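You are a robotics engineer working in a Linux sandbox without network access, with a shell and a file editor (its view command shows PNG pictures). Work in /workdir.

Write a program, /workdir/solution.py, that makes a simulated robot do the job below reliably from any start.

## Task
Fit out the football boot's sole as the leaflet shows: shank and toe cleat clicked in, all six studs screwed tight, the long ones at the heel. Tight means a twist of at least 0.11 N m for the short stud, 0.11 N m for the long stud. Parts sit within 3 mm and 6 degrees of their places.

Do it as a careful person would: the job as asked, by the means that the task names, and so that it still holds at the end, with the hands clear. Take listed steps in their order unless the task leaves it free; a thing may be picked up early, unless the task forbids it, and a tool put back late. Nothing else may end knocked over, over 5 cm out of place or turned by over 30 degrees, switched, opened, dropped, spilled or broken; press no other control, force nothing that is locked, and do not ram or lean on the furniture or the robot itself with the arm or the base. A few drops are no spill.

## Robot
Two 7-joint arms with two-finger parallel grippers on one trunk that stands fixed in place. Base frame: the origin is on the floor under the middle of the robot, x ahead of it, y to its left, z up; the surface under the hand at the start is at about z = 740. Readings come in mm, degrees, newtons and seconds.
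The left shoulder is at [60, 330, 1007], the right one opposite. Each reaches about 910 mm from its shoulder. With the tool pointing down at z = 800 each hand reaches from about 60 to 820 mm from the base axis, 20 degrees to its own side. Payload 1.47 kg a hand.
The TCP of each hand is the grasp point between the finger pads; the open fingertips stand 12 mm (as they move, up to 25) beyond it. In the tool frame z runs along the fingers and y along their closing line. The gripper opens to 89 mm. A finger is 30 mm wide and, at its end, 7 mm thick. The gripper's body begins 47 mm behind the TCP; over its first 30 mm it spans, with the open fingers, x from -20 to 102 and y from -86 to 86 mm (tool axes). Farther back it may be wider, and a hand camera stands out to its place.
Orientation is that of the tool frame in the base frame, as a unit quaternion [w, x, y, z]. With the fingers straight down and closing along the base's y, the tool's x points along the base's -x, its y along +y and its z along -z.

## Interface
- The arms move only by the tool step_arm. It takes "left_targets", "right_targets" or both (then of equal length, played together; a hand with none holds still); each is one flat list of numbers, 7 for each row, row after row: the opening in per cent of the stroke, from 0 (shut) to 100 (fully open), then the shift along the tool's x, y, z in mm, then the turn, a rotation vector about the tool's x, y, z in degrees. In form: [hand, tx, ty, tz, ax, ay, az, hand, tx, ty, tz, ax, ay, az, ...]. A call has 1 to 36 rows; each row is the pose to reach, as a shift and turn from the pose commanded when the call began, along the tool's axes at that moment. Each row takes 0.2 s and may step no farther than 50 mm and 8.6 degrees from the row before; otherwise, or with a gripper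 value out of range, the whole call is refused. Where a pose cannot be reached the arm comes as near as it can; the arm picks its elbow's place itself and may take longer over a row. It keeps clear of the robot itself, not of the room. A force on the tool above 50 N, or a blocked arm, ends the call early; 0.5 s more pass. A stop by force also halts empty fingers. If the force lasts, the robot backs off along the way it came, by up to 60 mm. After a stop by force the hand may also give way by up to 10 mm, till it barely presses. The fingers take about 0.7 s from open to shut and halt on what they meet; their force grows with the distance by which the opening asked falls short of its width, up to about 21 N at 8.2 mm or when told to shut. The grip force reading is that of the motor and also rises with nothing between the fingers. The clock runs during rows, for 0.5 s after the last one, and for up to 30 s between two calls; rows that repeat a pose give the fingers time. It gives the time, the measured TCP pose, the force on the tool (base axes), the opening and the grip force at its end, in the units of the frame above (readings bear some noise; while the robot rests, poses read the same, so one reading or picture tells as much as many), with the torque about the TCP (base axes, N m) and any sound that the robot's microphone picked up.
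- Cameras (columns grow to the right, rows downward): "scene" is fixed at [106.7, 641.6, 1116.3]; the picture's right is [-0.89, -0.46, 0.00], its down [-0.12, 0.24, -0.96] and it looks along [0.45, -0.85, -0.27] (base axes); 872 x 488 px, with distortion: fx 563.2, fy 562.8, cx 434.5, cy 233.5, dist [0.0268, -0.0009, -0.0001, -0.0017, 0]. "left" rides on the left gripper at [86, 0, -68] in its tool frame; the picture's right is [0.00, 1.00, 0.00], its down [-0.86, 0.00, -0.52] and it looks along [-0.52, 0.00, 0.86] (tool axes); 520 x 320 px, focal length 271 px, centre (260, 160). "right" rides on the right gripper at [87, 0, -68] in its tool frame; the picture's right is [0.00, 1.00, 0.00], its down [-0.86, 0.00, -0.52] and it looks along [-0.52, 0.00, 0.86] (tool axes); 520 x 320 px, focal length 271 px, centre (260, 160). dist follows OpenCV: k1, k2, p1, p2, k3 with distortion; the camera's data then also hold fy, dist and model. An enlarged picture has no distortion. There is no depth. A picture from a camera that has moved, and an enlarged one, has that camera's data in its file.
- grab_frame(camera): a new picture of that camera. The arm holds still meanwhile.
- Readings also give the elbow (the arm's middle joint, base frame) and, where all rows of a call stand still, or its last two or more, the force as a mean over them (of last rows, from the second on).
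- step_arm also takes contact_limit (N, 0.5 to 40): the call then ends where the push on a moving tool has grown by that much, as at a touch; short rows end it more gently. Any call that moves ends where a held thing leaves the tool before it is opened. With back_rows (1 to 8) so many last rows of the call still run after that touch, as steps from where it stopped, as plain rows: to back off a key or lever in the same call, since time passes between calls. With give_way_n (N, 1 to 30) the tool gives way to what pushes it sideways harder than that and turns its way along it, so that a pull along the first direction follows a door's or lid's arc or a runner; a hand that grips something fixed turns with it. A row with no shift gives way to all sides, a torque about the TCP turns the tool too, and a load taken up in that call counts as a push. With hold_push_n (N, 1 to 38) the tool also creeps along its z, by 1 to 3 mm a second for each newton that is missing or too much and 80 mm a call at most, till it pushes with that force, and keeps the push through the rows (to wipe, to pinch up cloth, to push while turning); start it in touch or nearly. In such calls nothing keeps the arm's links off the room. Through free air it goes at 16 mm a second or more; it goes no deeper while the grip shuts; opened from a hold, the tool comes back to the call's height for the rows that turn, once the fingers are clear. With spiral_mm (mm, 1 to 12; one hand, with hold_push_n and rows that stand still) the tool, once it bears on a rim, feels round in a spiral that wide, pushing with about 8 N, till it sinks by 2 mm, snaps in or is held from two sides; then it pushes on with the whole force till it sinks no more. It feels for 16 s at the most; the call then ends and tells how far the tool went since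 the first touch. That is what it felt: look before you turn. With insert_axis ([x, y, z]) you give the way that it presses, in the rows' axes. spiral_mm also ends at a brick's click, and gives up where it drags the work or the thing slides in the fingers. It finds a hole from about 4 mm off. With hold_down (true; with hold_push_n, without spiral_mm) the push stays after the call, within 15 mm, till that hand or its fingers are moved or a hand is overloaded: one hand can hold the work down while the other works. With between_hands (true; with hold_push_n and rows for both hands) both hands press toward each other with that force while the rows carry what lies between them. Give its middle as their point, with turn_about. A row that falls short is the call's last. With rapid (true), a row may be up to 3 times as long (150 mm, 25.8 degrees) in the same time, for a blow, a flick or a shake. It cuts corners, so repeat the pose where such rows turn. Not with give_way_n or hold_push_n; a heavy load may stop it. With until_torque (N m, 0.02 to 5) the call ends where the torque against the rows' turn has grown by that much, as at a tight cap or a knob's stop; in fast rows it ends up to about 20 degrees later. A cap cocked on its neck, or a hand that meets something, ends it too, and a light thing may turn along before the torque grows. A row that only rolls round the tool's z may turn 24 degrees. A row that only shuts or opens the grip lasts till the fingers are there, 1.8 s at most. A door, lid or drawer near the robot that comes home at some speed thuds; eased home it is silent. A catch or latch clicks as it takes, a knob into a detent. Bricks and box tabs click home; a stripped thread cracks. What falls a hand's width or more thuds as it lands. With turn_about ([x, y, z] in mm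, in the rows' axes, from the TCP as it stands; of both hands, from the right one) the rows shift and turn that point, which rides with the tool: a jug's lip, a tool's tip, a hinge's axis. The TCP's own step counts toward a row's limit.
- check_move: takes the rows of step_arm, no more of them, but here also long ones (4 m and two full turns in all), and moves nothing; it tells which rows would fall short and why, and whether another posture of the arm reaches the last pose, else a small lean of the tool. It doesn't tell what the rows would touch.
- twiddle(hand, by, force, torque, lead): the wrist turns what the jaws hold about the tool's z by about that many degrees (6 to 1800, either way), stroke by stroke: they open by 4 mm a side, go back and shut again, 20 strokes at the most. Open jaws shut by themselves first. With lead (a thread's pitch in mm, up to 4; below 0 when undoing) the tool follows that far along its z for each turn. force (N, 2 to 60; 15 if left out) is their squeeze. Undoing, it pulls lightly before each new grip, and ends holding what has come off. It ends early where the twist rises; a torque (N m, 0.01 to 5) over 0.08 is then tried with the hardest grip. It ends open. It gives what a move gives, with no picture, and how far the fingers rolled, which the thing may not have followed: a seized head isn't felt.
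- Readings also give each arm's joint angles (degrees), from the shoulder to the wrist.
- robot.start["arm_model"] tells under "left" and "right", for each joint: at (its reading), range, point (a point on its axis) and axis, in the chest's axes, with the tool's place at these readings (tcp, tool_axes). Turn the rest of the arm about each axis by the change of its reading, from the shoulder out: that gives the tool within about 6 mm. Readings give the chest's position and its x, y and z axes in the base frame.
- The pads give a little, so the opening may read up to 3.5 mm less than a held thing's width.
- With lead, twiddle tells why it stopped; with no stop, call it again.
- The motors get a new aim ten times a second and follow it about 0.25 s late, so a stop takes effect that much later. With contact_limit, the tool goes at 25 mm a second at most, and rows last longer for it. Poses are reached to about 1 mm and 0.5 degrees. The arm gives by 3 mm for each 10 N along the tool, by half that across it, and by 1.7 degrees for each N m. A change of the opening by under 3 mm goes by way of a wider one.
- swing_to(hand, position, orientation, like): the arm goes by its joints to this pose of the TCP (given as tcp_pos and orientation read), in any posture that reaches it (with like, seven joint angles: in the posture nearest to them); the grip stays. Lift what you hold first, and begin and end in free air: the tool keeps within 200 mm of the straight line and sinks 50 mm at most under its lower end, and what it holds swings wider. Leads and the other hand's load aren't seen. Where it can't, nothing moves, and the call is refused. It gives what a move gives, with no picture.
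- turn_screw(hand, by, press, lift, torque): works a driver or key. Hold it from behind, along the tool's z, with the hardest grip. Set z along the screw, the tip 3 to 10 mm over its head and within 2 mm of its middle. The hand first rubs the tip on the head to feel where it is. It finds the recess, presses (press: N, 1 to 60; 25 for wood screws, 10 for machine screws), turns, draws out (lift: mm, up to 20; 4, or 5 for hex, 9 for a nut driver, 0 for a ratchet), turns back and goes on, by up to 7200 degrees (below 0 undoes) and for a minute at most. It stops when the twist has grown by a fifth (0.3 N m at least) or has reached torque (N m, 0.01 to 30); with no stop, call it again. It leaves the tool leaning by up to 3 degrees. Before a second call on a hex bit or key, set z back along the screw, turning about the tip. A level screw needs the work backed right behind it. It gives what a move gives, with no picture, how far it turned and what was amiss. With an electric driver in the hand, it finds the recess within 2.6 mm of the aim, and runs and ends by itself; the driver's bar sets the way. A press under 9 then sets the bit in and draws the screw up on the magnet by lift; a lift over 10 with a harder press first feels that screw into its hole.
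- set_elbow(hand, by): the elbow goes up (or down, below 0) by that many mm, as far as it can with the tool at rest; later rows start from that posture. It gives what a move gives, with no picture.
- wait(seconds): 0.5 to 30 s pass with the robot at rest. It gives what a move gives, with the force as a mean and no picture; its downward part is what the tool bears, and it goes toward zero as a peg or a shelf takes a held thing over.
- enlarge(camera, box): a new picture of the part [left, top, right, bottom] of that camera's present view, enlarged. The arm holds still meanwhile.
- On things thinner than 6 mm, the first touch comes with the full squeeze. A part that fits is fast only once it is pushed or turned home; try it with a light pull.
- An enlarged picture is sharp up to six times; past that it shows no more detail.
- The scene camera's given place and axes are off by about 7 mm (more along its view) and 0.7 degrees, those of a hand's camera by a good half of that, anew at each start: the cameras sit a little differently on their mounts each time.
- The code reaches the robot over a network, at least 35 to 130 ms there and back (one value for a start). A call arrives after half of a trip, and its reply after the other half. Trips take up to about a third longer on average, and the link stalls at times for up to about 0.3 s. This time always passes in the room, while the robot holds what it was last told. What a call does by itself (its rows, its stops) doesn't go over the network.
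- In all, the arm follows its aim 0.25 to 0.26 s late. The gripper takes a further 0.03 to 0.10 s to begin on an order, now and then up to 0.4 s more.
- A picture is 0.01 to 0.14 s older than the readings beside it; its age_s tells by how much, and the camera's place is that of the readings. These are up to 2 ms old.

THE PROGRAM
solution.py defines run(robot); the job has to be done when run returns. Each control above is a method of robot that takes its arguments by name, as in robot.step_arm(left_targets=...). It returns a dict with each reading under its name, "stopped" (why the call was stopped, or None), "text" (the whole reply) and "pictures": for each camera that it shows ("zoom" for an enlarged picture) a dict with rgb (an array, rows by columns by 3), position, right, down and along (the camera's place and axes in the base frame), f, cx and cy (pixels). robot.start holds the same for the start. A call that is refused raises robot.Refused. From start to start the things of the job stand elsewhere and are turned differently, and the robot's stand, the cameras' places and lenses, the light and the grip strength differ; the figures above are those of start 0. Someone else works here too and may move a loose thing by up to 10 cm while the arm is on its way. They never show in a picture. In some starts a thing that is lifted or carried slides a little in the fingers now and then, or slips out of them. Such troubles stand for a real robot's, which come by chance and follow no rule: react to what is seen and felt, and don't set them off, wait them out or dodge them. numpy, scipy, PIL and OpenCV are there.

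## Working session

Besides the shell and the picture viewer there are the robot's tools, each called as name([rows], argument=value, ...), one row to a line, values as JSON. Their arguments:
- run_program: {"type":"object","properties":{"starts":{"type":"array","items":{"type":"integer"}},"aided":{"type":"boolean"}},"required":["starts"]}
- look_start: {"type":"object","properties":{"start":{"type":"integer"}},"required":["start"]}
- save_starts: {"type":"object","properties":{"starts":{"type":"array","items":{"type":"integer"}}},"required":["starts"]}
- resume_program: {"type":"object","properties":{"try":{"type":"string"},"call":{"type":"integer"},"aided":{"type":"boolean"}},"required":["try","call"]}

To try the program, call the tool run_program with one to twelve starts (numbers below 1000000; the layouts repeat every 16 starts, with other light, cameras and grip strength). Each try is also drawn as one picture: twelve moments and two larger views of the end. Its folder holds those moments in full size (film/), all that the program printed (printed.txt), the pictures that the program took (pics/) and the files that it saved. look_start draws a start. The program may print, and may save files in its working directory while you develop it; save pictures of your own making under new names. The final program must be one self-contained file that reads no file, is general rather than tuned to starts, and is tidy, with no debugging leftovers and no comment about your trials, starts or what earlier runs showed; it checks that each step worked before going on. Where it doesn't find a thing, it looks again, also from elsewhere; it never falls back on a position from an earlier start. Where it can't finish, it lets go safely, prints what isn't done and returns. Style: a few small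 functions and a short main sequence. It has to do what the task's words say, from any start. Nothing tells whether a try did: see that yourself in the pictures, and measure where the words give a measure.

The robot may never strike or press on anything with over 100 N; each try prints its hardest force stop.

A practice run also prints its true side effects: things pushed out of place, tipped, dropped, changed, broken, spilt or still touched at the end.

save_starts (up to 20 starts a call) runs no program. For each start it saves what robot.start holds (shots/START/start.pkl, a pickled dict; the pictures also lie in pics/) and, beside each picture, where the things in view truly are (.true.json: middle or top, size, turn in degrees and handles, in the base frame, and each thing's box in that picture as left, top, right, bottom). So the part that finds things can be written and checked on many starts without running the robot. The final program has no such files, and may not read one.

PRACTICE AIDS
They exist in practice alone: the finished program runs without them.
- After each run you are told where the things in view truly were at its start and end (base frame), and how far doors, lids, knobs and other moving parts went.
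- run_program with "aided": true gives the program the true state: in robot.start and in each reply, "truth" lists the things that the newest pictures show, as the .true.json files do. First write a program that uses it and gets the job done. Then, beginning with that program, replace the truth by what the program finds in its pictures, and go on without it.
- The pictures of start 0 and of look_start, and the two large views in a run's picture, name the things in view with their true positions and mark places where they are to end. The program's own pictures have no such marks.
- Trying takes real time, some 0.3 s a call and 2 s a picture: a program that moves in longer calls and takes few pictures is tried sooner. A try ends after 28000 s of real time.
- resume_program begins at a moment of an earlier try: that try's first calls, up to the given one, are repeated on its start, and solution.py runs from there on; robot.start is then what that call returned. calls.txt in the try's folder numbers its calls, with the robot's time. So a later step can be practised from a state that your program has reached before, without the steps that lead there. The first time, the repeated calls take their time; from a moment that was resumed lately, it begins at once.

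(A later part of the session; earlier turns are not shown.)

```bash
cd /workdir; ls dev dev/src; wc -l dev/src/*
```

```text
dev:
004_start0_cal.pkl
004_start8_cal.pkl
e1.py
e2.py
e3.py
e4.py
e5.py
e6.py
h.py
lib0.py
lib1.py
src
t1.py
t10.py
t11.py
t12.py
t13.py
t14.py
t15.py
t16.py
t17.py
t18.py
t19.py
t2.py
t20.py
t21.py
t22.py
t23.py
t3.py
t4.py
t5.py
t6.py
t7.py
t8.py
t9.py
u.py
v.py

dev/src:
a_geometry.py
b_models.py
c_view.py
d_arm.py
e_boot.py
f_bench.py
g_plan.py
  168 dev/src/a_geometry.py
  111 dev/src/b_models.py
  144 dev/src/c_view.py
  139 dev/src/d_arm.py
   80 dev/src/e_boot.py
  161 dev/src/f_bench.py
  114 dev/src/g_plan.py
  917 total
```

```bash
cd /workdir/dev/src; cat a_geometry.py b_models.py
```

```text
"""Fit out a football boot's sole: shank, toe cleat, two rails, heel bridge and six studs.

Lengths are in mm and angles in degrees. A pose is a 4 x 4 matrix in the base frame.
"""
import itertools
import re
from contextlib import suppress
from dataclasses import dataclass
from functools import lru_cache
from operator import itemgetter

import cv2
import numpy as np
from scipy.ndimage import map_coordinates
from scipy.optimize import least_squares, minimize
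from scipy.spatial import ConvexHull
from scipy.spatial.transform import Rotation

X, Y, Z = np.eye(3)
first = itemgetter(0)


class Failed(Exception):
    """A step did not work."""


# ---------------------------------------------------------------- poses

def turn(vector):
    pose = np.eye(4)
    pose[:3, :3] = Rotation.from_rotvec(vector, degrees=True).as_matrix()
    return pose


def shift(vector):
    pose = np.eye(4)
    pose[:3, 3] = vector
    return pose


def place(pose):
    return pose[:3, 3]


def rotvec(pose):
    return Rotation.from_matrix(pose[:3, :3]).as_rotvec(degrees=True)


def inverse(pose):
    return np.linalg.inv(pose)


def apply(pose, points):
    return np.asarray(points) @ pose[:3, :3].T + pose[:3, 3]


def nudged(pose, change):
    """The pose shifted by change[:3] and turned about its origin by change[3:], in base axes."""
    return shift(place(pose) + change[:3]) @ turn(change[3:]) @ shift(-place(pose)) @ pose


def norm(vector):
    return np.linalg.norm(vector, axis=-1)


def heading(vector):
    return np.degrees(np.arctan2(vector[1], vector[0]))


def wrapped(angle):
    return (angle + 180) % 360 - 180


def tilt_of(axis):
    return np.degrees(np.arctan2(norm(axis[:2]), axis[2]))


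def near(pose, other, distance, angle):
    return norm(place(pose) - place(other)) < distance and norm(rotvec(inverse(pose) @ other)) < angle


def pointing_down(yaw):
    return turn(Z * yaw) @ turn(Y * 180)


def lean_and_yaw(tool):
    """Splits a tool's orientation so that it equals turn(lean) @ pointing_down(yaw)."""
    axis = np.cross(-Z, tool[:3, 2])
    lean = axis / max(norm(axis), 1e-9) * tilt_of(-tool[:3, 2])
    return lean, heading(-(turn(-lean) @ tool)[:3, 0])


# ---------------------------------------------------------------- shapes

def ring(radius, z, half=(0, 0), sides=24):
    """The corners of a level polygon; with half, of a rectangle with rounded corners."""
    angles = (np.arange(sides) + (0.5 if sides > 6 else 0)) * 2 * np.pi / sides
    rim = np.c_[np.cos(angles), np.sin(angles)]
    return np.c_[rim * radius + np.sign(rim) * half, np.full(sides, z)]


def prism(radius, low, high, half=(0, 0), sides=24):
    return np.vstack([ring(radius, low, half, sides), ring(radius, high, half, sides)])


def box(x, y, z):
    return np.array(list(itertools.product(x, y, z)), float)


def faces(corners):
    """The planes that bound the convex body with these corners."""
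    return np.unique(ConvexHull(corners).equations.round(5), axis=0)


def column(corners, yaw=0):
    """The planes of an upright column that holds these corners. Heights over its top count double."""
    normals = np.vstack([apply(turn(Z * (yaw + 11.25)), ring(1, 0, sides=16)), 2 * Z])
    return np.c_[normals, -(corners @ normals.T).max(0)]


def outside(planes, points):
    """How far each point is out of a convex body (below 0 inside it)."""
    return (points @ planes[:, :-1].T + planes[:, -1]).max(-1)


def crosses(planes, points, eye):
    """Whether the line from each point to the eye passes through a convex body."""
    before = points @ planes[:, :3].T + planes[:, 3]
    closing = before - (planes[:, :3] @ eye + planes[:, 3]) + 1e-12
    enter = np.where(closing > 0, before / closing, 0).max(-1, initial=0)
    leave = np.where(closing < 0, before / closing, 1).min(-1, initial=1)
    return enter < leave


def edge_samples(corners):
    """Rows of point, tangent, the two faces' normals and length, along a convex body's edges."""
    hull = ConvexHull(corners)
    for face, others in enumerate(hull.neighbors):
        for other in others[others > face]:
            normals = hull.equations[[face, other], :3]
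            start, end = corners[np.intersect1d(*hull.simplices[[face, other]])]
            length = norm(end - start)
            count = int(np.ceil(length / 2))
            if normals[0] @ normals[1] < 0.9999 and length > 0.2:
                for share in (np.arange(count) + 0.5) / count:
                    yield [*(start + (end - start) * share), *(end - start) / length, *normals.ravel(), length / count]


class Solid:
    """Convex pieces whose edges can be matched in a picture."""

    def __init__(self, *pieces):
        self.corners = np.vstack(pieces)
        self.planes = [faces(piece) for piece in pieces]
        samples = np.array([row for piece in pieces for row in edge_samples(piece)])
        self.points, self.tangents, self.normal_a, self.normal_b, self.lengths = np.split(samples, [3, 6, 9, 12], 1)
        self.sharp = (self.normal_a * self.normal_b).sum(1) < 0.75

    def edges_seen_from(self, eye, covers=()):
        """Points, tangents and lengths of the outlines and creases that nothing hides."""
        rays = eye - self.points
        front_a, front_b = (rays * self.normal_a).sum(1) > 0, (rays * self.normal_b).sum(1) > 0
        seen = np.flatnonzero((front_a != front_b) | (self.sharp & front_a))
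        for planes in [*self.planes, *covers]:
            seen = seen[~crosses(planes + [0, 0, 0, 0.1], self.points[seen], eye)]
        return self.points[seen], self.tangents[seen], self.lengths[seen, 0]


# ---------------------------------------------------------------- the parts

class Kind:
    """A sort of part. Its origin is the point to grip, with x along it and z up as it is fitted."""

    def __init__(self, name, colour, pieces, grip_height, tilts, screws=False, clicks=False):
        self.name, self.colour, self.grip_height, self.tilts = name, colour, grip_height, tilts
        self.screws, self.clicks, self.period = screws, clicks, 60 if screws else 180
        pieces = [piece - Z * grip_height for piece in pieces]
        self.corners = np.vstack(pieces)
        self.radius = norm(self.corners).max()
        # A stud lies, and is gripped, where its hexagon shows corners.
        self.solid = Solid(*[apply(turn(Z * 30 * screws), piece) for piece in pieces])

    def resting(self, spot, yaw, tilt):
        """The pose in which it lies on this spot, rolled about its x by tilt."""
        roll = turn(X * tilt)
        return shift(spot - Z * apply(roll, self.corners)[:, 2].min()) @ turn(Z * yaw) @ roll


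def strap(spacing):
    holes = [prism(6.2, 7.3, 7.35) + X * side * spacing / 2 for side in (-1, 1)]
    return [prism(10.5, 0, 7.3, (spacing / 2 + 0.1, 0)), *holes]


def insert(length, width, height, stripe):
    return [prism(3.5, 0, height, (length / 2 - 3.5, width / 2 - 3.5)),
            box((4 - length / 2, length / 2 - 4), (-stripe / 2, stripe / 2), (height, height + 0.05))]


def stud(height, base):
    thread = [prism(2.3, z, z + 1.8, sides=12) for z in (0, 1.85, 3.7)]
    return [*thread, prism(9.7, 5.5, 13.4, sides=6), np.vstack([ring(base, 13.4), ring(5.3, height)])]


SHANK = Kind("shank", "black", insert(44, 15.6, 12, 8), 8.5, (0, 90, 180), clicks=True)
CLEAT = Kind("toe cleat", "red", insert(28, 11.8, 13.5, 4), 9, (0, 90, 180), clicks=True)
RAIL = Kind("forefoot rail", "orange", strap(48), 4.5, (0, 90))
BRIDGE = Kind("heel bridge", "blue", strap(41), 4.5, (0, 90))
SHORT_STUD = Kind("short stud", "silver", stud(18.9, 8.3), 9.5, (0, 39, 90, 180), screws=True)
LONG_STUD = Kind("long stud", "black", stud(22.8, 7.8), 9.5, (0, 39, 104.5, 180), screws=True)
KINDS = [SHANK, CLEAT, RAIL, BRIDGE, SHORT_STUD, LONG_STUD]
PITCH = 0.8
TIGHT = 0.15


# ---------------------------------------------------------------- the boot on its stand
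# Its origin is on the table under the middle of the four forefoot posts, with y towards the heel.

TABLE = 740
SOLE = 133
POSTS = np.array([[-24.5, -24], [24.5, -24], [-24.5, 24], [24.5, 24], [-18.7, 107], [22.3, 107]]) @ [X, Y] + Z * 136
STUD_SET, STUD_HOME = 139.6, 135.3
OUTLINE = np.array([[-2, -76], [20, -69], [36, -48], [46, -10], [47, 20], [37, 120], [25, 143], [2, 151],
                    [-21, 143], [-33, 120], [-45, 15], [-45, -10], [-39, -48], [-24, -69]])
BOOT = np.array([[x, y, z] for x, y in OUTLINE for z in (0, SOLE)])
STAND = box((-48, 52), (-84, 166), (0, 8))
RACK = box((-70, 14), (-284, -124), (0, 16))
RACK_HOLES = box((-52, -4), (-250, -204, -158), (16,))
SCREWS = np.vstack([box((-28,), (-273, -135), (19,)), box((-34, 38), (-70, 152), (11,))])
SUPPORTS = [STAND, RACK, *[box((-4, 4), (-4, 4), (-16, -6)) + hole for hole in RACK_HOLES], BOOT]
FIXTURES = [STAND, RACK, BOOT, *[prism(6, -136, 4, sides=8) + post for post in POSTS],
            *[prism(5, -11, 1, sides=8) + screw for screw in SCREWS]]
LEAFLET = np.vstack([box((0, 250), (-210, 210), (0,)), box((193,), (-210, 210), (265,))])

# What the leaflet shows, in its order: each part with the place of its underside and its turn.
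STEPS = [(SHANK, [1.85, 63, SOLE], 90), (CLEAT, [-1.85, -56.3, SOLE], 0),
         (RAIL, [24.5, 0, SOLE], 90), (RAIL, [-24.5, 0, SOLE], 90), (BRIDGE, [1.8, 107, SOLE], 0),
         *[(SHORT_STUD, [x, y, STUD_HOME], 0) for x, y, _ in POSTS[:4]],
         *[(LONG_STUD, [x, y, STUD_HOME], 0) for x, y, _ in POSTS[4:]]]


# ---------------------------------------------------------------- the gripper, in its tool frame

STROKE = 89
CAMERA_MOUNT = shift([86.5, 0, -68]) @ turn(Y * -31.13) @ turn(Z * 90)
HOUSING = [((-20, 20), (-52, 52), (-77, -47)), ((-37, 37), (-52, 52), (-150, -77)), ((-62, -20), (-25, 25), (-115, -70)),
           ((65, 102), (-20, 20), (-95, -52)), ((37, 75), (-15, 15), (-140, -85)), ((-45, 45), (-45, 45), (-280, -150))]


def fingertip(gap):
    """How far the fingers reach beyond the TCP at this opening."""
    return np.sqrt(55 ** 2 - (gap / 2 - 9) ** 2) - 29.9


def fingers(gap):
    """The ranges in x, y and z of the boxes that make up both fingers."""
    tip = fingertip(gap)
    return [((-width, width), (side * (gap / 2 + inner), side * (gap / 2 + outer)), (tip - high, tip - low))
            for side in (-1, 1)
            for width, inner, outer, low, high in ((15, 0, 7, 0, 50), (11, 7, 13, 11, 60), (15, 0, 42, 48, 100))]


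def skin(boxes, step):
    """Points all over the faces of these boxes."""
    points = []
    for ranges in boxes:
        grid = box(*[np.linspace(low, high, int(abs(high - low) / step) + 2) for low, high in ranges])
        points.append(grid[np.isclose(grid[:, :, None], ranges).any((1, 2))])
    return np.vstack(points)


@lru_cache
def finger_skin(gap):
    boxes = fingers(gap)
    return np.vstack([skin(boxes[0::3] + boxes[1::3], 6), skin(boxes[2::3], 15)])


HOUSING_SKIN = skin(HOUSING, 20)
```

```bash
cd /workdir/dev/src; cat c_view.py d_arm.py
```

```text
# ---------------------------------------------------------------- pictures

class View:
    """A hand camera's picture, with the tool's pose and the camera's mount at that moment."""

    def __init__(self, picture, tool, mount, gap):
        self.rgb, self.tool, self.mount = picture["rgb"], tool, mount
        self.focal, self.centre = picture["f"], np.array([picture["cx"], picture["cy"]])
        self.fingers = [apply(tool, box(*ranges)) for ranges in fingers(gap)]
        self.covers = [faces(corners) for corners in self.fingers]
        self.light = cv2.GaussianBlur(np.log(self.rgb.astype(np.float32) + 8), (0, 0), 1.0)
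        self.tint = self.light[..., [0, 2]] - self.light[..., [1]]
        self.fields = {}

    @property
    def camera(self):
        return self.tool @ self.mount

    def pixels(self, points):
        local = apply(inverse(self.camera), points)
        return self.centre + self.focal * local[..., :2] / np.maximum(local[..., 2:], 1)

    def on_level(self, pixels, z):
        """Where the rays through these pixels meet the level z."""
        camera = self.camera
        rays = (np.asarray(pixels) - self.centre) / self.focal @ camera[:3, :2].T + camera[:3, 2]
        return place(camera) + rays * (z - camera[2, 3]) / np.minimum(rays[..., 2:], -1e-3)

    def pixels_per_mm(self, point):
        return self.focal / apply(inverse(self.camera), point)[2]

    def sample(self, image, points):
        """An image's values where these points appear; 0 for those out of view."""
        columns, rows = np.moveaxis(self.pixels(points), -1, 0)
        return map_coordinates(image, [rows, columns], order=0)

    def silhouette(self, bodies):
        mask = np.zeros(self.rgb.shape[:2], np.uint8)
        for corners in bodies:
            cv2.fillConvexPoly(mask, cv2.convexHull(self.pixels(corners).round().astype(np.int32)), 1)
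        return mask > 0

    def slopes(self):
        """Per pixel and colour, the gradient as a complex number, with changes of tint stressed."""
        light = self.light + 1.5 * (self.light - self.light.mean(2, keepdims=True))
        return np.gradient(light, axis=1) + 1j * np.gradient(light, axis=0)

    def edge_field(self, blur):
        """Per pixel, the direction of the sharp edge nearby as a doubled angle, and its strength up to about 1."""
        if not self.fields:
            slopes = self.slopes()
            steep = norm(slopes) / np.sqrt(3)
            sharp = np.maximum(steep - norm(smoothed(slopes, 2.5)) / np.sqrt(3), 0).astype(np.float32)
            crest = sharp ** 2 / (cv2.dilate(sharp, np.ones((3, 3))) ** 2 + 0.008 ** 2)
            self.fields[0] = (crest * (slopes ** 2).mean(2) / (steep ** 2 + 1e-9)).astype(np.complex64)
        blur = round(max(blur, 0.75) * 4) / 4
        if blur not in self.fields:
            field = smoothed(self.fields[0], blur) * np.float32(np.hypot(1, blur / 0.65))
            self.fields[blur] = 1.2 * field / np.sqrt(abs(field) ** 2 + 0.5)
        return self.fields[blur]

    def colours(self, table_tint):
        """Masks of the pixels that have each colour, judged against the table's own tint."""
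        red, blue = np.moveaxis(self.tint - table_tint, -1, 0)
        light = self.light.mean(2)
        dark = light < np.percentile(light, 75) - 0.9
        grey = (abs(red + 0.03) < 0.17) & (abs(blue - 0.08) < 0.2)
        return {"table": (np.hypot(red, blue) < 0.045) & ~dark, "black": grey & dark, "silver": grey & ~dark,
                "orange": (red > 0.22) & (blue < -0.2), "red": (red > 0.3) & (blue > -0.15),
                "blue": (red < -0.22) & (blue > 0.36)}

    def knots(self, allowed, least):
        """The pixels round which edges run in all directions, as they do on a small part, clearest first."""
        slopes = self.slopes()
        squares = slopes ** 2 / np.sqrt(abs(slopes) ** 2 + 0.04 ** 2).mean(2, keepdims=True) ** 2
        strength = cv2.GaussianBlur(abs(squares).mean(2), (0, 0), 5.5) - abs(smoothed(squares.mean(2), 5.5))
        rows, columns = np.nonzero((strength == cv2.dilate(strength, np.ones((11, 11)))) & (strength > least) & allowed)
        return np.c_[columns, rows][np.argsort(-strength[rows, columns])]


def share(mask, size):
    """Per pixel, how much of the square round it lies in the mask."""
    return cv2.blur(mask.astype(np.float32), (size, size))


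def smoothed(field, blur):
    return cv2.GaussianBlur(field.real, (0, 0), blur) + 1j * cv2.GaussianBlur(field.imag, (0, 0), blur)


def visible_edges(solid, pose, view):
    return solid.edges_seen_from(apply(inverse(pose), place(view.camera)), [planes @ pose for planes in view.covers])


def template(edges, pose, view):
    """The edges' pixels, and weights that sum the edge field there to a score from 0 to 1."""
    points, tangents, lengths = edges
    pixels = view.pixels(apply(pose, points))
    along = (view.pixels(apply(pose, points + tangents)) - pixels) @ [1, 1j]
    weights = -np.conj(along ** 2) / (abs(along) + 1e-9) * lengths
    return pixels, weights / (abs(weights).sum() + 40 * view.pixels_per_mm(place(pose)))


def search(solid, poses, view, offsets):
    """Score and pose of the best match among these offsets, for each of these poses."""
    field = view.edge_field(0.6 * view.pixels_per_mm(place(poses[0])))
    height, width = field.shape
    field = np.pad(field, ((height, height), (width, width))).ravel()
    for pose in poses:
        pixels, weights = template(visible_edges(solid, pose, view), pose, view)
        moves = view.pixels(place(pose) + offsets) - view.pixels(place(pose))
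        starts, steps = (np.rint(array).astype(int) @ [1, 3 * width] for array in (pixels + [width, height], moves))
        scores = (field.take(starts + steps[:, None], mode="clip") @ weights.astype(np.complex64)).real
        yield scores.max(), shift(offsets[scores.argmax()]) @ pose


def refine(solid, pose, view, freedoms):
    """Score and pose of the best match nearby; each freedom is one step of shift and turn."""
    for blur in (0.55, 0.25):
        edges = visible_edges(solid, pose, view)
        field = view.edge_field(blur * view.pixels_per_mm(place(pose)))

        def misfit(amounts):
            pixels, weights = template(edges, nudged(pose, amounts @ freedoms), view)
            return -(map_coordinates(field, pixels.T[::-1], order=1) @ weights).real

        simplex = np.vstack([np.zeros(len(freedoms)), np.eye(len(freedoms)) * blur * 1.5])
        best = minimize(misfit, simplex[0], method="Nelder-Mead",
                        options={"initial_simplex": simplex, "xatol": 0.03, "fatol": 2e-3})
        pose = nudged(pose, best.x @ freedoms)
    return -best.fun, pose


def best_fit(solid, poses, view, offsets, freedoms):
    """Score and pose of the best match near any of these poses."""
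    found = sorted(search(solid, poses, view, offsets), key=first, reverse=True)
    return max((refine(solid, pose, view, freedoms) for _, pose in found[:4]), key=first)


def grid(span, across=X, along=Y):
    """Offsets up to span in the plane of two directions, 1 mm apart."""
    steps = box(range(-span, span + 1), range(-span, span + 1), (0,))
    return steps[norm(steps) <= span, :2] @ [across, along]


# ---------------------------------------------------------------- the arms

CRUISE = TABLE + 220


class Arm:
    """One arm with its gripper and its camera."""

    def __init__(self, robot, side):
        self.robot, self.side, self.sign = robot, side, 1 if side == "left" else -1
        self.shoulder = np.array([60, 330 * self.sign, 1007])
        self.mount, self.table_tint, self.opening = CAMERA_MOUNT, None, STROKE
        self.parking = shift([300, 420 * self.sign, 1050]) @ pointing_down(100 * self.sign)
        self.other = None
        self.read(robot.start)

    def read(self, reply):
        self.reply, self.gap = reply, reply[f"{self.side}_finger_gap"]
        self.tool = shift(reply[f"{self.side}_tcp_pos"])
        self.tool[:3, :3] = Rotation.from_quat(np.roll(reply[f"{self.side}_orientation"], -1)).as_matrix()
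        return reply["stopped"]

    def bearing(self, point):
        return heading(point - self.shoulder)

    def wrist_roll(self, tool):
        """About how far the last joint is from the middle of its range."""
        return wrapped(lean_and_yaw(tool)[1] - self.bearing(place(tool)) - 180)

    def spare_reach(self, tool):
        wrist = place(tool) - 247 * tool[:3, 2] - self.shoulder
        along = wrist @ tool[:3, 2]
        return 649 - np.hypot(along, norm(wrist - along * tool[:3, 2]) - 76)

    def strain(self, tool):
        """What it costs to hold this pose: more when stretched, tilted, twisted or far across; inf out of reach."""
        spare = min(self.spare_reach(tool), self.spare_reach(shift(Z * 60) @ tool))
        roll = abs(self.wrist_roll(tool))
        if spare < 5 or roll > 150:
            return np.inf
        return (max(50 - spare, 0) / 15 + max(roll - 100, 0) / 25 + roll / 500 + tilt_of(-tool[:3, 2]) / 15
                + max(-self.sign * tool[1, 3], 0) / 150)

    def path_to(self, goal, step):
        """Poses on the straight way to the goal, turning the way that the wrist's range allows."""
        (lean, yaw), (last_lean, last_yaw) = lean_and_yaw(self.tool), lean_and_yaw(goal)
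        start, way, swing = place(self.tool), place(goal) - place(self.tool), wrapped(last_yaw - yaw)
        if abs(swing) > 20:
            joint = self.sign * self.reply[f"{self.side}_joint angles"][6]
            swing = (self.wrist_roll(goal) - joint - wrapped(self.wrist_roll(self.tool) - joint)
                     + self.bearing(place(goal)) - self.bearing(start))
        count = int(max(norm(way) / step, (abs(swing) + norm(last_lean - lean)) / 8)) + 1
        return [shift(start + way * part) @ turn(lean + (last_lean - lean) * part) @ pointing_down(yaw + swing * part)
                for part in np.arange(1, count + 1) / count]

    def follow(self, poses, **options):
        """Plays these poses as one call, and tells why it stopped, if it did."""
        rows = [[100 * self.opening / STROKE, *place(step), *rotvec(step)] for step in inverse(self.tool) @ poses]
        return self.read(self.robot.step_arm(**{f"{self.side}_targets": np.ravel(rows).tolist()}, **options))

    def go(self, goal, step=45):
        path = self.path_to(goal, step)
        for start in range(0, len(path), 20):
            leg = path[start:start + 20]
            if self.follow(leg + leg[-1:]):
                raise Failed(f"the {self.side} arm was stopped: {self.reply['stopped']}")

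    def settle(self, goal):
        """Goes to the goal and corrects until it is there exactly."""
        for _ in range(5):
            self.go(goal, 20)
            if near(self.tool, goal, 0.3, 0.25):
                return
        if not near(self.tool, goal, 1.5, 1.5):
            raise Failed(f"the {self.side} arm fell short")

    def feel(self, goal, force, step):
        """Creeps towards the goal, and tells whether something stopped it."""
        return self.follow(self.path_to(goal, max(step, norm(place(goal) - place(self.tool)) / 34)) + [goal],
                           contact_limit=force)

    def rise(self, height):
        self.go(shift(Z * height) @ self.tool)

    def travel(self, goal):
        """Goes to the goal over the top of everything on the table, with the other arm out of the way."""
        if goal is not self.parking:
            self.other.park()
        if not near(self.tool, goal, 20, 15):
            if self.tool[2, 3] < CRUISE - 2:
                self.rise(CRUISE - self.tool[2, 3])
            if goal[2, 3] < CRUISE:
                self.go(shift(Z * (CRUISE - goal[2, 3])) @ goal)
        self.go(goal)

    def park(self):
        if not near(self.tool, self.parking, 20, 15):
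            self.travel(self.parking)
            self.read(self.robot.set_elbow(hand=self.side, by=300))

    def grip(self, opening):
        self.opening = min(opening, STROKE)
        self.follow([self.tool] * 3)

    def holds_something(self):
        return self.opening == 0 and self.gap > 4

    def heard(self, sound):
        return bool(re.search(f"heard:.*{sound}", self.reply["text"]))

    def picture(self):
        return View(self.robot.grab_frame(camera=self.side)["pictures"][self.side], self.tool, self.mount, self.gap)

    def close_up(self, points):
        """An enlarged picture of the room that these points span."""
        wide = View(self.robot.start["pictures"][self.side], self.tool, self.mount, self.gap)
        pixels = np.clip(wide.pixels(points), 0, wide.rgb.shape[1::-1])
        if np.ptp(pixels, axis=0).min() < 12:
            raise Failed("the place is out of the camera's view")
        reply = self.robot.enlarge(camera=self.side, box=[round(float(edge)) for edge in (*pixels.min(0), *pixels.max(0))])
        return View(reply["pictures"]["zoom"], self.tool, self.mount, self.gap)

    def close_up_round(self, point, radius):
        return self.close_up(point + ring(max(radius, 30), 0) @ (self.tool @ self.mount)[:3, :3].T)

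    def aim(self, target, roll, distance, lean=0):
        """Brings the camera to this distance from the target, leaning outwards as far as it must to get there."""
        bearing = self.bearing(target)
        sight = place(CAMERA_MOUNT) + distance * apply(turn(Y * -27), Z)
        for angle in range(lean, 45, 4):
            tool = turn(Z * bearing) @ turn(Y * -angle) @ pointing_down(180 + self.sign * roll)
            tool = shift(target - apply(tool, sight)) @ tool
            tool[2, 3] = max(tool[2, 3], CRUISE)
            if self.spare_reach(tool) > 20:
                self.opening = STROKE
                return self.travel(tool)
        raise Failed("that view is out of reach")
```

```bash
cd /workdir/dev/src; cat e_boot.py f_bench.py g_plan.py
```

```text
# ---------------------------------------------------------------- finding the boot, and how the cameras sit

def brass_spots(view, level):
    """The middles, in pixels, of the brass patches that are the size of a post at this level."""
    light = view.light.mean(2)
    red, blue = np.moveaxis(view.tint - np.median(view.tint[light >= np.percentile(light, 85)], axis=0), -1, 0)
    brass = cv2.morphologyEx(((blue < -0.3) & (red > -0.05) & (red < 0.5)).astype(np.uint8), cv2.MORPH_CLOSE, np.ones((3, 3)))
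    for contour in cv2.findContours(brass, cv2.RETR_EXTERNAL, cv2.CHAIN_APPROX_NONE)[0]:
        moments = cv2.moments(cv2.convexHull(contour))
        if moments["m00"] > 20 and contour.min() > 0 and (contour < np.subtract(light.shape[::-1], 1)).all():
            middle = np.array([moments["m10"], moments["m01"]]) / moments["m00"]
            if 70 < moments["m00"] / view.pixels_per_mm(view.on_level(middle, level)) ** 2 < 260:
                yield middle


def match_posts(view):
    """The boot's rough pose, the posts seen and their pixels; None unless five or more show."""
    level = TABLE + POSTS[0, 2]
    pixels = np.array(list(brass_spots(view, level))).reshape(-1, 2)
    spots, matches = view.on_level(pixels, level), []
    for (toe, heel), (front, back) in itertools.product(itertools.permutations(spots, 2), (POSTS[[0, 5]], POSTS[[1, 4]])):
        if abs(norm(heel - toe) / norm(back - front) - 1) < 0.12:
            boot = shift((toe + heel) / 2) @ turn(Z * (heading(heel - toe) - heading(back - front))) @ shift(-(front + back) / 2)
            gaps = norm(apply(boot, POSTS)[:, None] - spots)
            seen = gaps.min(1) < 10
            if seen.sum() >= 5:
                matches.append((np.minimum(gaps.min(1), 10).sum(), boot, POSTS[seen], pixels[gaps.argmin(1)[seen]]))
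    return min(matches, key=first)[1:] if matches else None


def find_boot(arms):
    for (x, y), arm in itertools.product([(520, 0), (620, 0), (420, 0), (520, 200), (520, -200)], arms):
        with suppress(Failed):
            arm.aim(np.array([x, y, TABLE + SOLE]), -60, 300)
            match = match_posts(arm.picture())
            if match:
                return match[0]
    raise Failed("the boot was not found")


def sightings_of_posts(arm, boot):
    """Views of the posts from five sides, each with the posts and their pixels."""
    middle, sightings = apply(boot, POSTS[[0, 5]].mean(0)), []
    for roll, lean in ((-130, 0), (-70, 25), (0, 0), (50, 0), (110, 25), (25, 15), (-40, 10), (-100, 10)):
        with suppress(Failed):
            arm.aim(middle, roll, 200, lean)
            view = arm.close_up(apply(boot, box((-48, 48), (-48, 130), (SOLE,))))
            match = match_posts(view)
            if match:
                sightings.append((view, *match[1:]))
        if len(sightings) == 5:
            break
    if len(sightings) < 3:
        raise Failed(f"the {arm.side} camera could not be calibrated")
    return sightings


def calibrate(arms, rough):
    """Fits the boot's pose and both cameras' mounts to the posts, and returns the boot's pose."""
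    sightings = [sightings_of_posts(arm, rough) for arm in arms]
    spread = np.array([4, 4, 7, 0.4, 0.4, 0.4] * 2 + [50, 50, 1, 20])

    def boot_for(changes):
        return shift(changes[12:15]) @ rough @ turn(Z * changes[15])

    def misfits(changes):
        errors = [0.15 * changes / spread]
        for arm, seen, change in zip(arms, sightings, changes[:12].reshape(2, 6)):
            arm.mount = CAMERA_MOUNT @ shift(change[:3]) @ turn(change[3:])
            for view, posts, pixels in seen:
                view.mount, posts = arm.mount, apply(boot_for(changes), posts)
                errors.append((view.pixels(posts) - pixels).ravel() / view.pixels_per_mm(posts[0]))
        return np.concatenate(errors)

    best = least_squares(misfits, np.zeros(16), loss="soft_l1", f_scale=0.25).x
    if np.median(abs(misfits(best))) > 0.6:
        raise Failed("the views of the boot disagree")
    return boot_for(best)


# ---------------------------------------------------------------- what lies on the table

CELL = 4
ON_THE_LEVEL = np.diag([1, 1, 1, 4, 4, 4])[[0, 1, 5]]
ANY_WAY = np.diag([1, 1, 1, 4, 4, 4])
GOOD_MATCH = 0.36


@dataclass(eq=False)
class Part:
    kind: Kind
    pose: np.ndarray
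    score: float = 0

    @property
    def corners(self):
        return apply(self.pose, self.kind.corners)

    @property
    def tilt(self):
        return tilt_of(self.pose[:3, 2])


class Bench:
    """The boot, the leaflet, the bare table and the parts, as last seen."""

    def __init__(self, boot):
        self.boot, self.level = boot, boot[2, 3]
        self.loose, self.fitted, self.failed_grasps = [], [], []
        self.leaflet = []
        self.cells = place(boot) + box(range(-360, 360, CELL), range(-500, 600, CELL), (0,)).reshape(720 // CELL, -1, 3)
        self.bare = np.zeros(self.cells.shape[:2], bool)
        self.supports = [(column(body)[:-1] @ inverse(boot), self.level + body[:, 2].max()) for body in SUPPORTS]

    def level_under(self, point):
        return [self.level, *[level for planes, level in self.supports if outside(planes, point) < 0]][-1]

    def levels_along(self, view, point, span):
        """The places on the camera's ray through this point where a part could rest."""
        pixel = view.pixels(point)
        levels = {level for planes, level in self.supports if outside(planes, view.on_level(pixel, level + 8)) < span / 2}
        return [view.on_level(pixel, level + 8) - Z * 8 for level in {self.level, *levels} if abs(level + 8 - point[2]) < 40]

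    def obstacles(self, but=None):
        """The planes of everything that the gripper must keep off."""
        parts = [part for part in self.loose + self.fitted if part is not but]
        return [np.array([[0, 0, 2, -2 * self.level]]), *self.leaflet,
                *[column(body) @ inverse(self.boot) for body in FIXTURES],
                *[column(part.corners, heading(part.pose[:3, 0])) for part in parts]]

    def missing(self):
        """The kinds of which fewer have been found than the leaflet shows."""
        known = [part.kind for part in self.loose + self.fitted]
        return [kind for kind in KINDS if known.count(kind) < [step[0] for step in STEPS].count(kind)]

    def note(self, part):
        self.loose = [other for other in self.loose if norm(place(other.pose) - place(part.pose)) > 12] + [part]

    def find_leaflet(self):
        """Puts the leaflet where the bare table behind the boot ends along a line of its width."""
        strip = box((-16, -6, 10, 30), range(-200, 201, 20), (0,))
        places = place(self.boot) + box(range(80, 280, CELL), range(-260, 340, 10), (0,))
        found = []
        for yaw in range(-14, 15, 2):
            cells = (places[:, None] + apply(turn(Z * yaw), strip) - self.cells[0, 0]) / CELL
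            scores = map_coordinates(self.bare * 1.0, [cells[..., 0], cells[..., 1]], order=0) @ -np.sign(strip[:, 0])
            found.append((scores.max() * 2 / len(strip), shift(places[scores.argmax()]) @ turn(Z * yaw)))
        score, pose = max(found, key=first)
        self.leaflet = [faces(apply(pose, LEAFLET))] if score > 0.4 else []

    def open_spots(self, arms, point):
        """A few roomy places on the table, not too far from the point, that both arms reach."""
        room = cv2.distanceTransform(np.pad(self.bare, 1).astype(np.uint8), cv2.DIST_L2, 5)[1:-1, 1:-1] * CELL
        cells, room = self.cells[::5, ::5].reshape(-1, 3), room[::5, ::5].ravel()
        for part in self.loose:
            room = np.minimum(room, norm(cells - place(part.pose)) - part.kind.radius)
        costs = (np.maximum(75 - room, 0) * 8 + norm(cells - point) / 4
                 + np.maximum(130 - outside(self.supports[-1][0], cells), 0) * 3
                 + sum(np.maximum(norm((cells - arm.shoulder)[:, :2]) - 620, 0) * 3 for arm in arms))
        costs[room < 30] = np.inf
        spots = []
        while len(spots) < 3 and costs.min() < np.inf:
            spots.append(cells[costs.argmin()])
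            costs[norm(cells - spots[-1]) < 70] = np.inf
        return spots


def identify(bench, arm, kinds, point, span):
    """The part of one of these kinds that a close look shows within span of the point, or None."""
    view = arm.close_up_round(point, max(kind.radius for kind in kinds) + span * 0.7)
    colours, found = view.colours(arm.table_tint), []
    for kind, spot in itertools.product(kinds, bench.levels_along(view, point, span)):
        for tilt in kind.tilts:
            period = 360 if tilt % 180 else kind.period
            poses = [kind.resting(spot, yaw, tilt) for yaw in np.arange(0, period, 85 / kind.radius)]
            freedoms = ANY_WAY if spot[2] > bench.level + SOLE / 2 else ON_THE_LEVEL
            score, pose = best_fit(kind.solid, poses, view, grid(span), freedoms)
            part = Part(kind, pose, score)
            inside = view.silhouette([part.corners])
            if (score > GOOD_MATCH and abs(bench.level_under(place(pose)) - spot[2]) < 1
                    and colours[kind.colour][inside].mean() > (0.6 if kind.colour == "silver" else 0.3)):
                found.append((score, part))
    return max(found, key=first)[1] if found else None


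def scan(bench, arm, least=0.45):
    """Takes a wide picture, notes the bare table in it and looks closely at whatever may be a missing part."""
    view = arm.picture()
    hidden = view.silhouette([*view.fingers, apply(bench.boot, BOOT)])
    stands = view.silhouette([apply(bench.boot, body) for body in (STAND, RACK)])
    if arm.table_tint is None:
        around = view.silhouette([apply(bench.boot, box((-130, 110), (-120, 300), (0,)))])
        arm.table_tint = np.median(view.tint[around & ~hidden & ~stands], axis=0)
    colours = view.colours(arm.table_tint)
    table = cv2.morphologyEx(colours.pop("table").astype(np.uint8), cv2.MORPH_OPEN, np.ones((7, 7))) > 0
    bench.bare |= view.sample((table & ~hidden & ~stands).astype(np.uint8), bench.cells) > 0
    sole = view.silhouette([apply(bench.boot, BOOT[1::2])]) & ~view.silhouette(view.fingers)
    posts = view.silhouette([apply(bench.boot, prism(6, -3, 4) + post) for post in POSTS])
    clear = share(hidden & ~sole | posts, 9) < 0.01
    grounded = share((table | stands) & ~hidden | sole, 51) > 0.35
    shares = {name: share(mask, 11) for name, mask in colours.items()}
    for column, row in view.knots(clear & grounded & (sum(shares.values()) > 0.6), least):
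        known = view.silhouette([part.corners for part in bench.loose + bench.fitted])
        vivid = [name for name in ("orange", "red", "blue") if shares[name][row, column] > 0.15]
        kinds = [kind for kind in bench.missing() if kind.colour in (vivid or ("black", "silver"))]
        point = view.on_level([column, row], bench.level + 8 + SOLE * sole[row, column])
        if kinds and share(known, 7)[row, column] < 0.01 and view.pixels_per_mm(point) > 0.5:
            part = identify(bench, arm, kinds, point, round(max(kind.radius for kind in kinds) / 2 + 11))
            if part:
                bench.note(part)


def viewpoints(bench, arms, round_number):
    """Arm, target and wrist roll of views that cover the table; they differ from round to round."""
    spread, twist = 1 + round_number % 3 * 0.3, (0, 70, -70)[round_number % 3]
    return [(arm, place(bench.boot) + [x, 40 + arm.sign * y * spread, 0], np.clip(roll + twist, -130, 130))
            for arm in arms for x, y, roll in ((90, 0, 50), (90, 250, 0), (-110, 250, -60), (-120, 0, -120))]


def survey(bench, arms):
    for arm, target, roll in viewpoints(bench, arms, 0):
        with suppress(Failed):
            arm.aim(target, roll, 340)
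            scan(bench, arm)
    bench.find_leaflet()


def hunt(bench, arms, kind, last_seen):
    """Looks round, from where the part was last seen outwards, until one of this kind is known."""
    nearest = min(arms, key=lambda arm: norm(last_seen - arm.shoulder) - 200 * near(arm.other.tool, arm.other.parking, 20, 15))
    views = [(0.45, (nearest, np.array([*last_seen[:2], bench.level]), 0))]
    for number, least in enumerate((0.45, 0.38, 0.32)):
        views += [(least, view) for view in sorted(viewpoints(bench, arms, number), key=lambda view: norm(view[1] - last_seen))]
    for least, (arm, target, roll) in views:
        if any(part.kind is kind for part in bench.loose):
            return
        with suppress(Failed):
            arm.aim(target, roll, 340)
            scan(bench, arm, least)


# ---------------------------------------------------------------- choosing how to move a part

PITCHES = (0, -10, 10, -20, 20, -30, 30, -39, 39)
LEANING = 41


@dataclass
class Move:
    """An arm takes a part at the tool pose grasp, and puts it at the pose target."""
    arm: Arm
    part: Part
    grasp: np.ndarray
    width: float
    opening: float
    target: np.ndarray
    cost: float

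    @property
    def held(self):
        return inverse(self.grasp) @ self.part.pose


def crowding(obstacles, tool, width, opening):
    """What it costs to have the gripper this near to things as it shuts or opens; inf if it would touch them."""
    fingers_at = apply(tool, np.vstack([finger_skin(round(width)), finger_skin(round(opening))]))
    housing_at = apply(tool, HOUSING_SKIN)
    room = np.inf
    for planes in obstacles:
        if outside(planes, place(tool) - Z * 100) < 300:
            room = min(room, outside(planes, fingers_at).min(), outside(planes, housing_at).min() - 6)
            if room < 1.2:
                return np.inf
    return max(4 - room, 0)


def square_frames(part):
    """Poses at the part's middle whose y axes are the lines along which fingers shut squarely on it."""
    if part.tilt < 20:
        return [part.pose @ turn(Z * yaw) for yaw in range(0, 360, part.kind.period)]
    return [shift(place(part.pose)) @ turn(Z * (heading(part.pose[:3, 0]) + yaw)) for yaw in (90, 270)]


def any_frames(part):
    """The same, and others that turn the part in the fingers or lean sideways."""
    turns = range(0, 360, 15 if part.kind.screws else 90)
    return [square_frames(part)[0] @ turn(Z * yaw) @ turn(X * roll) for yaw in turns for roll in (0, -8, 8, -16, 16)]


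def grasps(bench, arms, part, frames):
    """Cost, arm, tool pose and width of the ways to shut the fingers on the part, cheapest first."""
    options = []
    for frame, pitch, arm in itertools.product(frames, PITCHES, arms):
        across = apply(inverse(frame), part.corners)[:, 1]
        width = np.ptp(across)
        middle = frame @ turn(Y * (180 + pitch)) @ shift([0, across.min() + width / 2, -fingertip(width)])
        cost = arm.strain(middle) + abs(frame[2, 1]) * 10 + 0.5 * (not near(arm.tool, middle, 120, 15))
        cost += 3 * sum(near(middle, failed, 25, 14) for failed in bench.failed_grasps)
        if cost < np.inf:
            options += [(cost + abs(aside) / 8 + abs(depth - 3.5) / 6 + 1.5 * (depth < 3), arm, middle @ shift([aside, 0, depth]), width)
                        for aside in (0, -4, 4, -8, 8, -11, 11) for depth in (2, 3, 4.5, 6, 7.5)]
    return sorted(options, key=first)


def best_move(bench, arms, part, frames, targets, surcharge=lambda target: 0):
    """The cheapest way to take the part and put it at one of the targets, or None."""
    obstacles, best, tries = bench.obstacles(but=part), None, 0
    for cost, arm, grasp, width in grasps(bench, arms, part, frames):
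        if best and (cost > best.cost or tries > 40):
            break
        extra, opening = min((crowding(obstacles, grasp, width, width + margin) + 8 / margin, width + margin) for margin in (14, 7))
        if extra == np.inf:
            continue
        tries += bool(best)
        tools = [target @ inverse(part.pose) @ grasp for target in targets]
        for strain, index in sorted((arm.strain(tool), index) for index, tool in enumerate(tools)):
            total = cost + extra + strain
            if total >= (best.cost if best else np.inf):
                break
            total += crowding(obstacles, tools[index], width, width + 5)
            if total < (best.cost if best else np.inf):
                total += surcharge(index)
            if total < (best.cost if best else np.inf):
                best = Move(arm, part, grasp, width, opening, targets[index], total)
    return best


def direct_move(bench, arms, part, goal):
    """A move straight to the part's place on the sole, or None."""
    if part.tilt < 60:
        turns = range(0, 360, 30 if part.kind.screws else 180)
        return best_move(bench, arms, part, square_frames(part), [goal @ turn(Z * yaw) for yaw in turns])


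def relay_move(bench, arms, part, goal):
    """A move to an open spot from where the part is easier to take, more upright if that can be done; or None."""
    kind, spots = part.kind, bench.open_spots(arms, place(part.pose))
    side = 1 if part.pose[2, 1] > 0 else -1
    raised = LEANING if part.tilt < 130 else 115
    choices = [(square_frames(part), side * raised)] * (part.tilt > 60) + [(any_frames(part), side * part.tilt)]
    for frames, tilt in choices:
        targets = [kind.resting(spot, yaw, tilt) for spot in spots for yaw in range(0, 360, 30)]

        @lru_cache
        def cost_from_there(index):
            if abs(tilt) > 60 or not kind.screws and tilt == side * LEANING:
                return 0
            onward = direct_move(bench, arms, Part(kind, targets[index]), goal)
            return onward.cost if onward else 30

        move = best_move(bench, arms, part, frames, targets, cost_from_there)
        if move:
            return move
```

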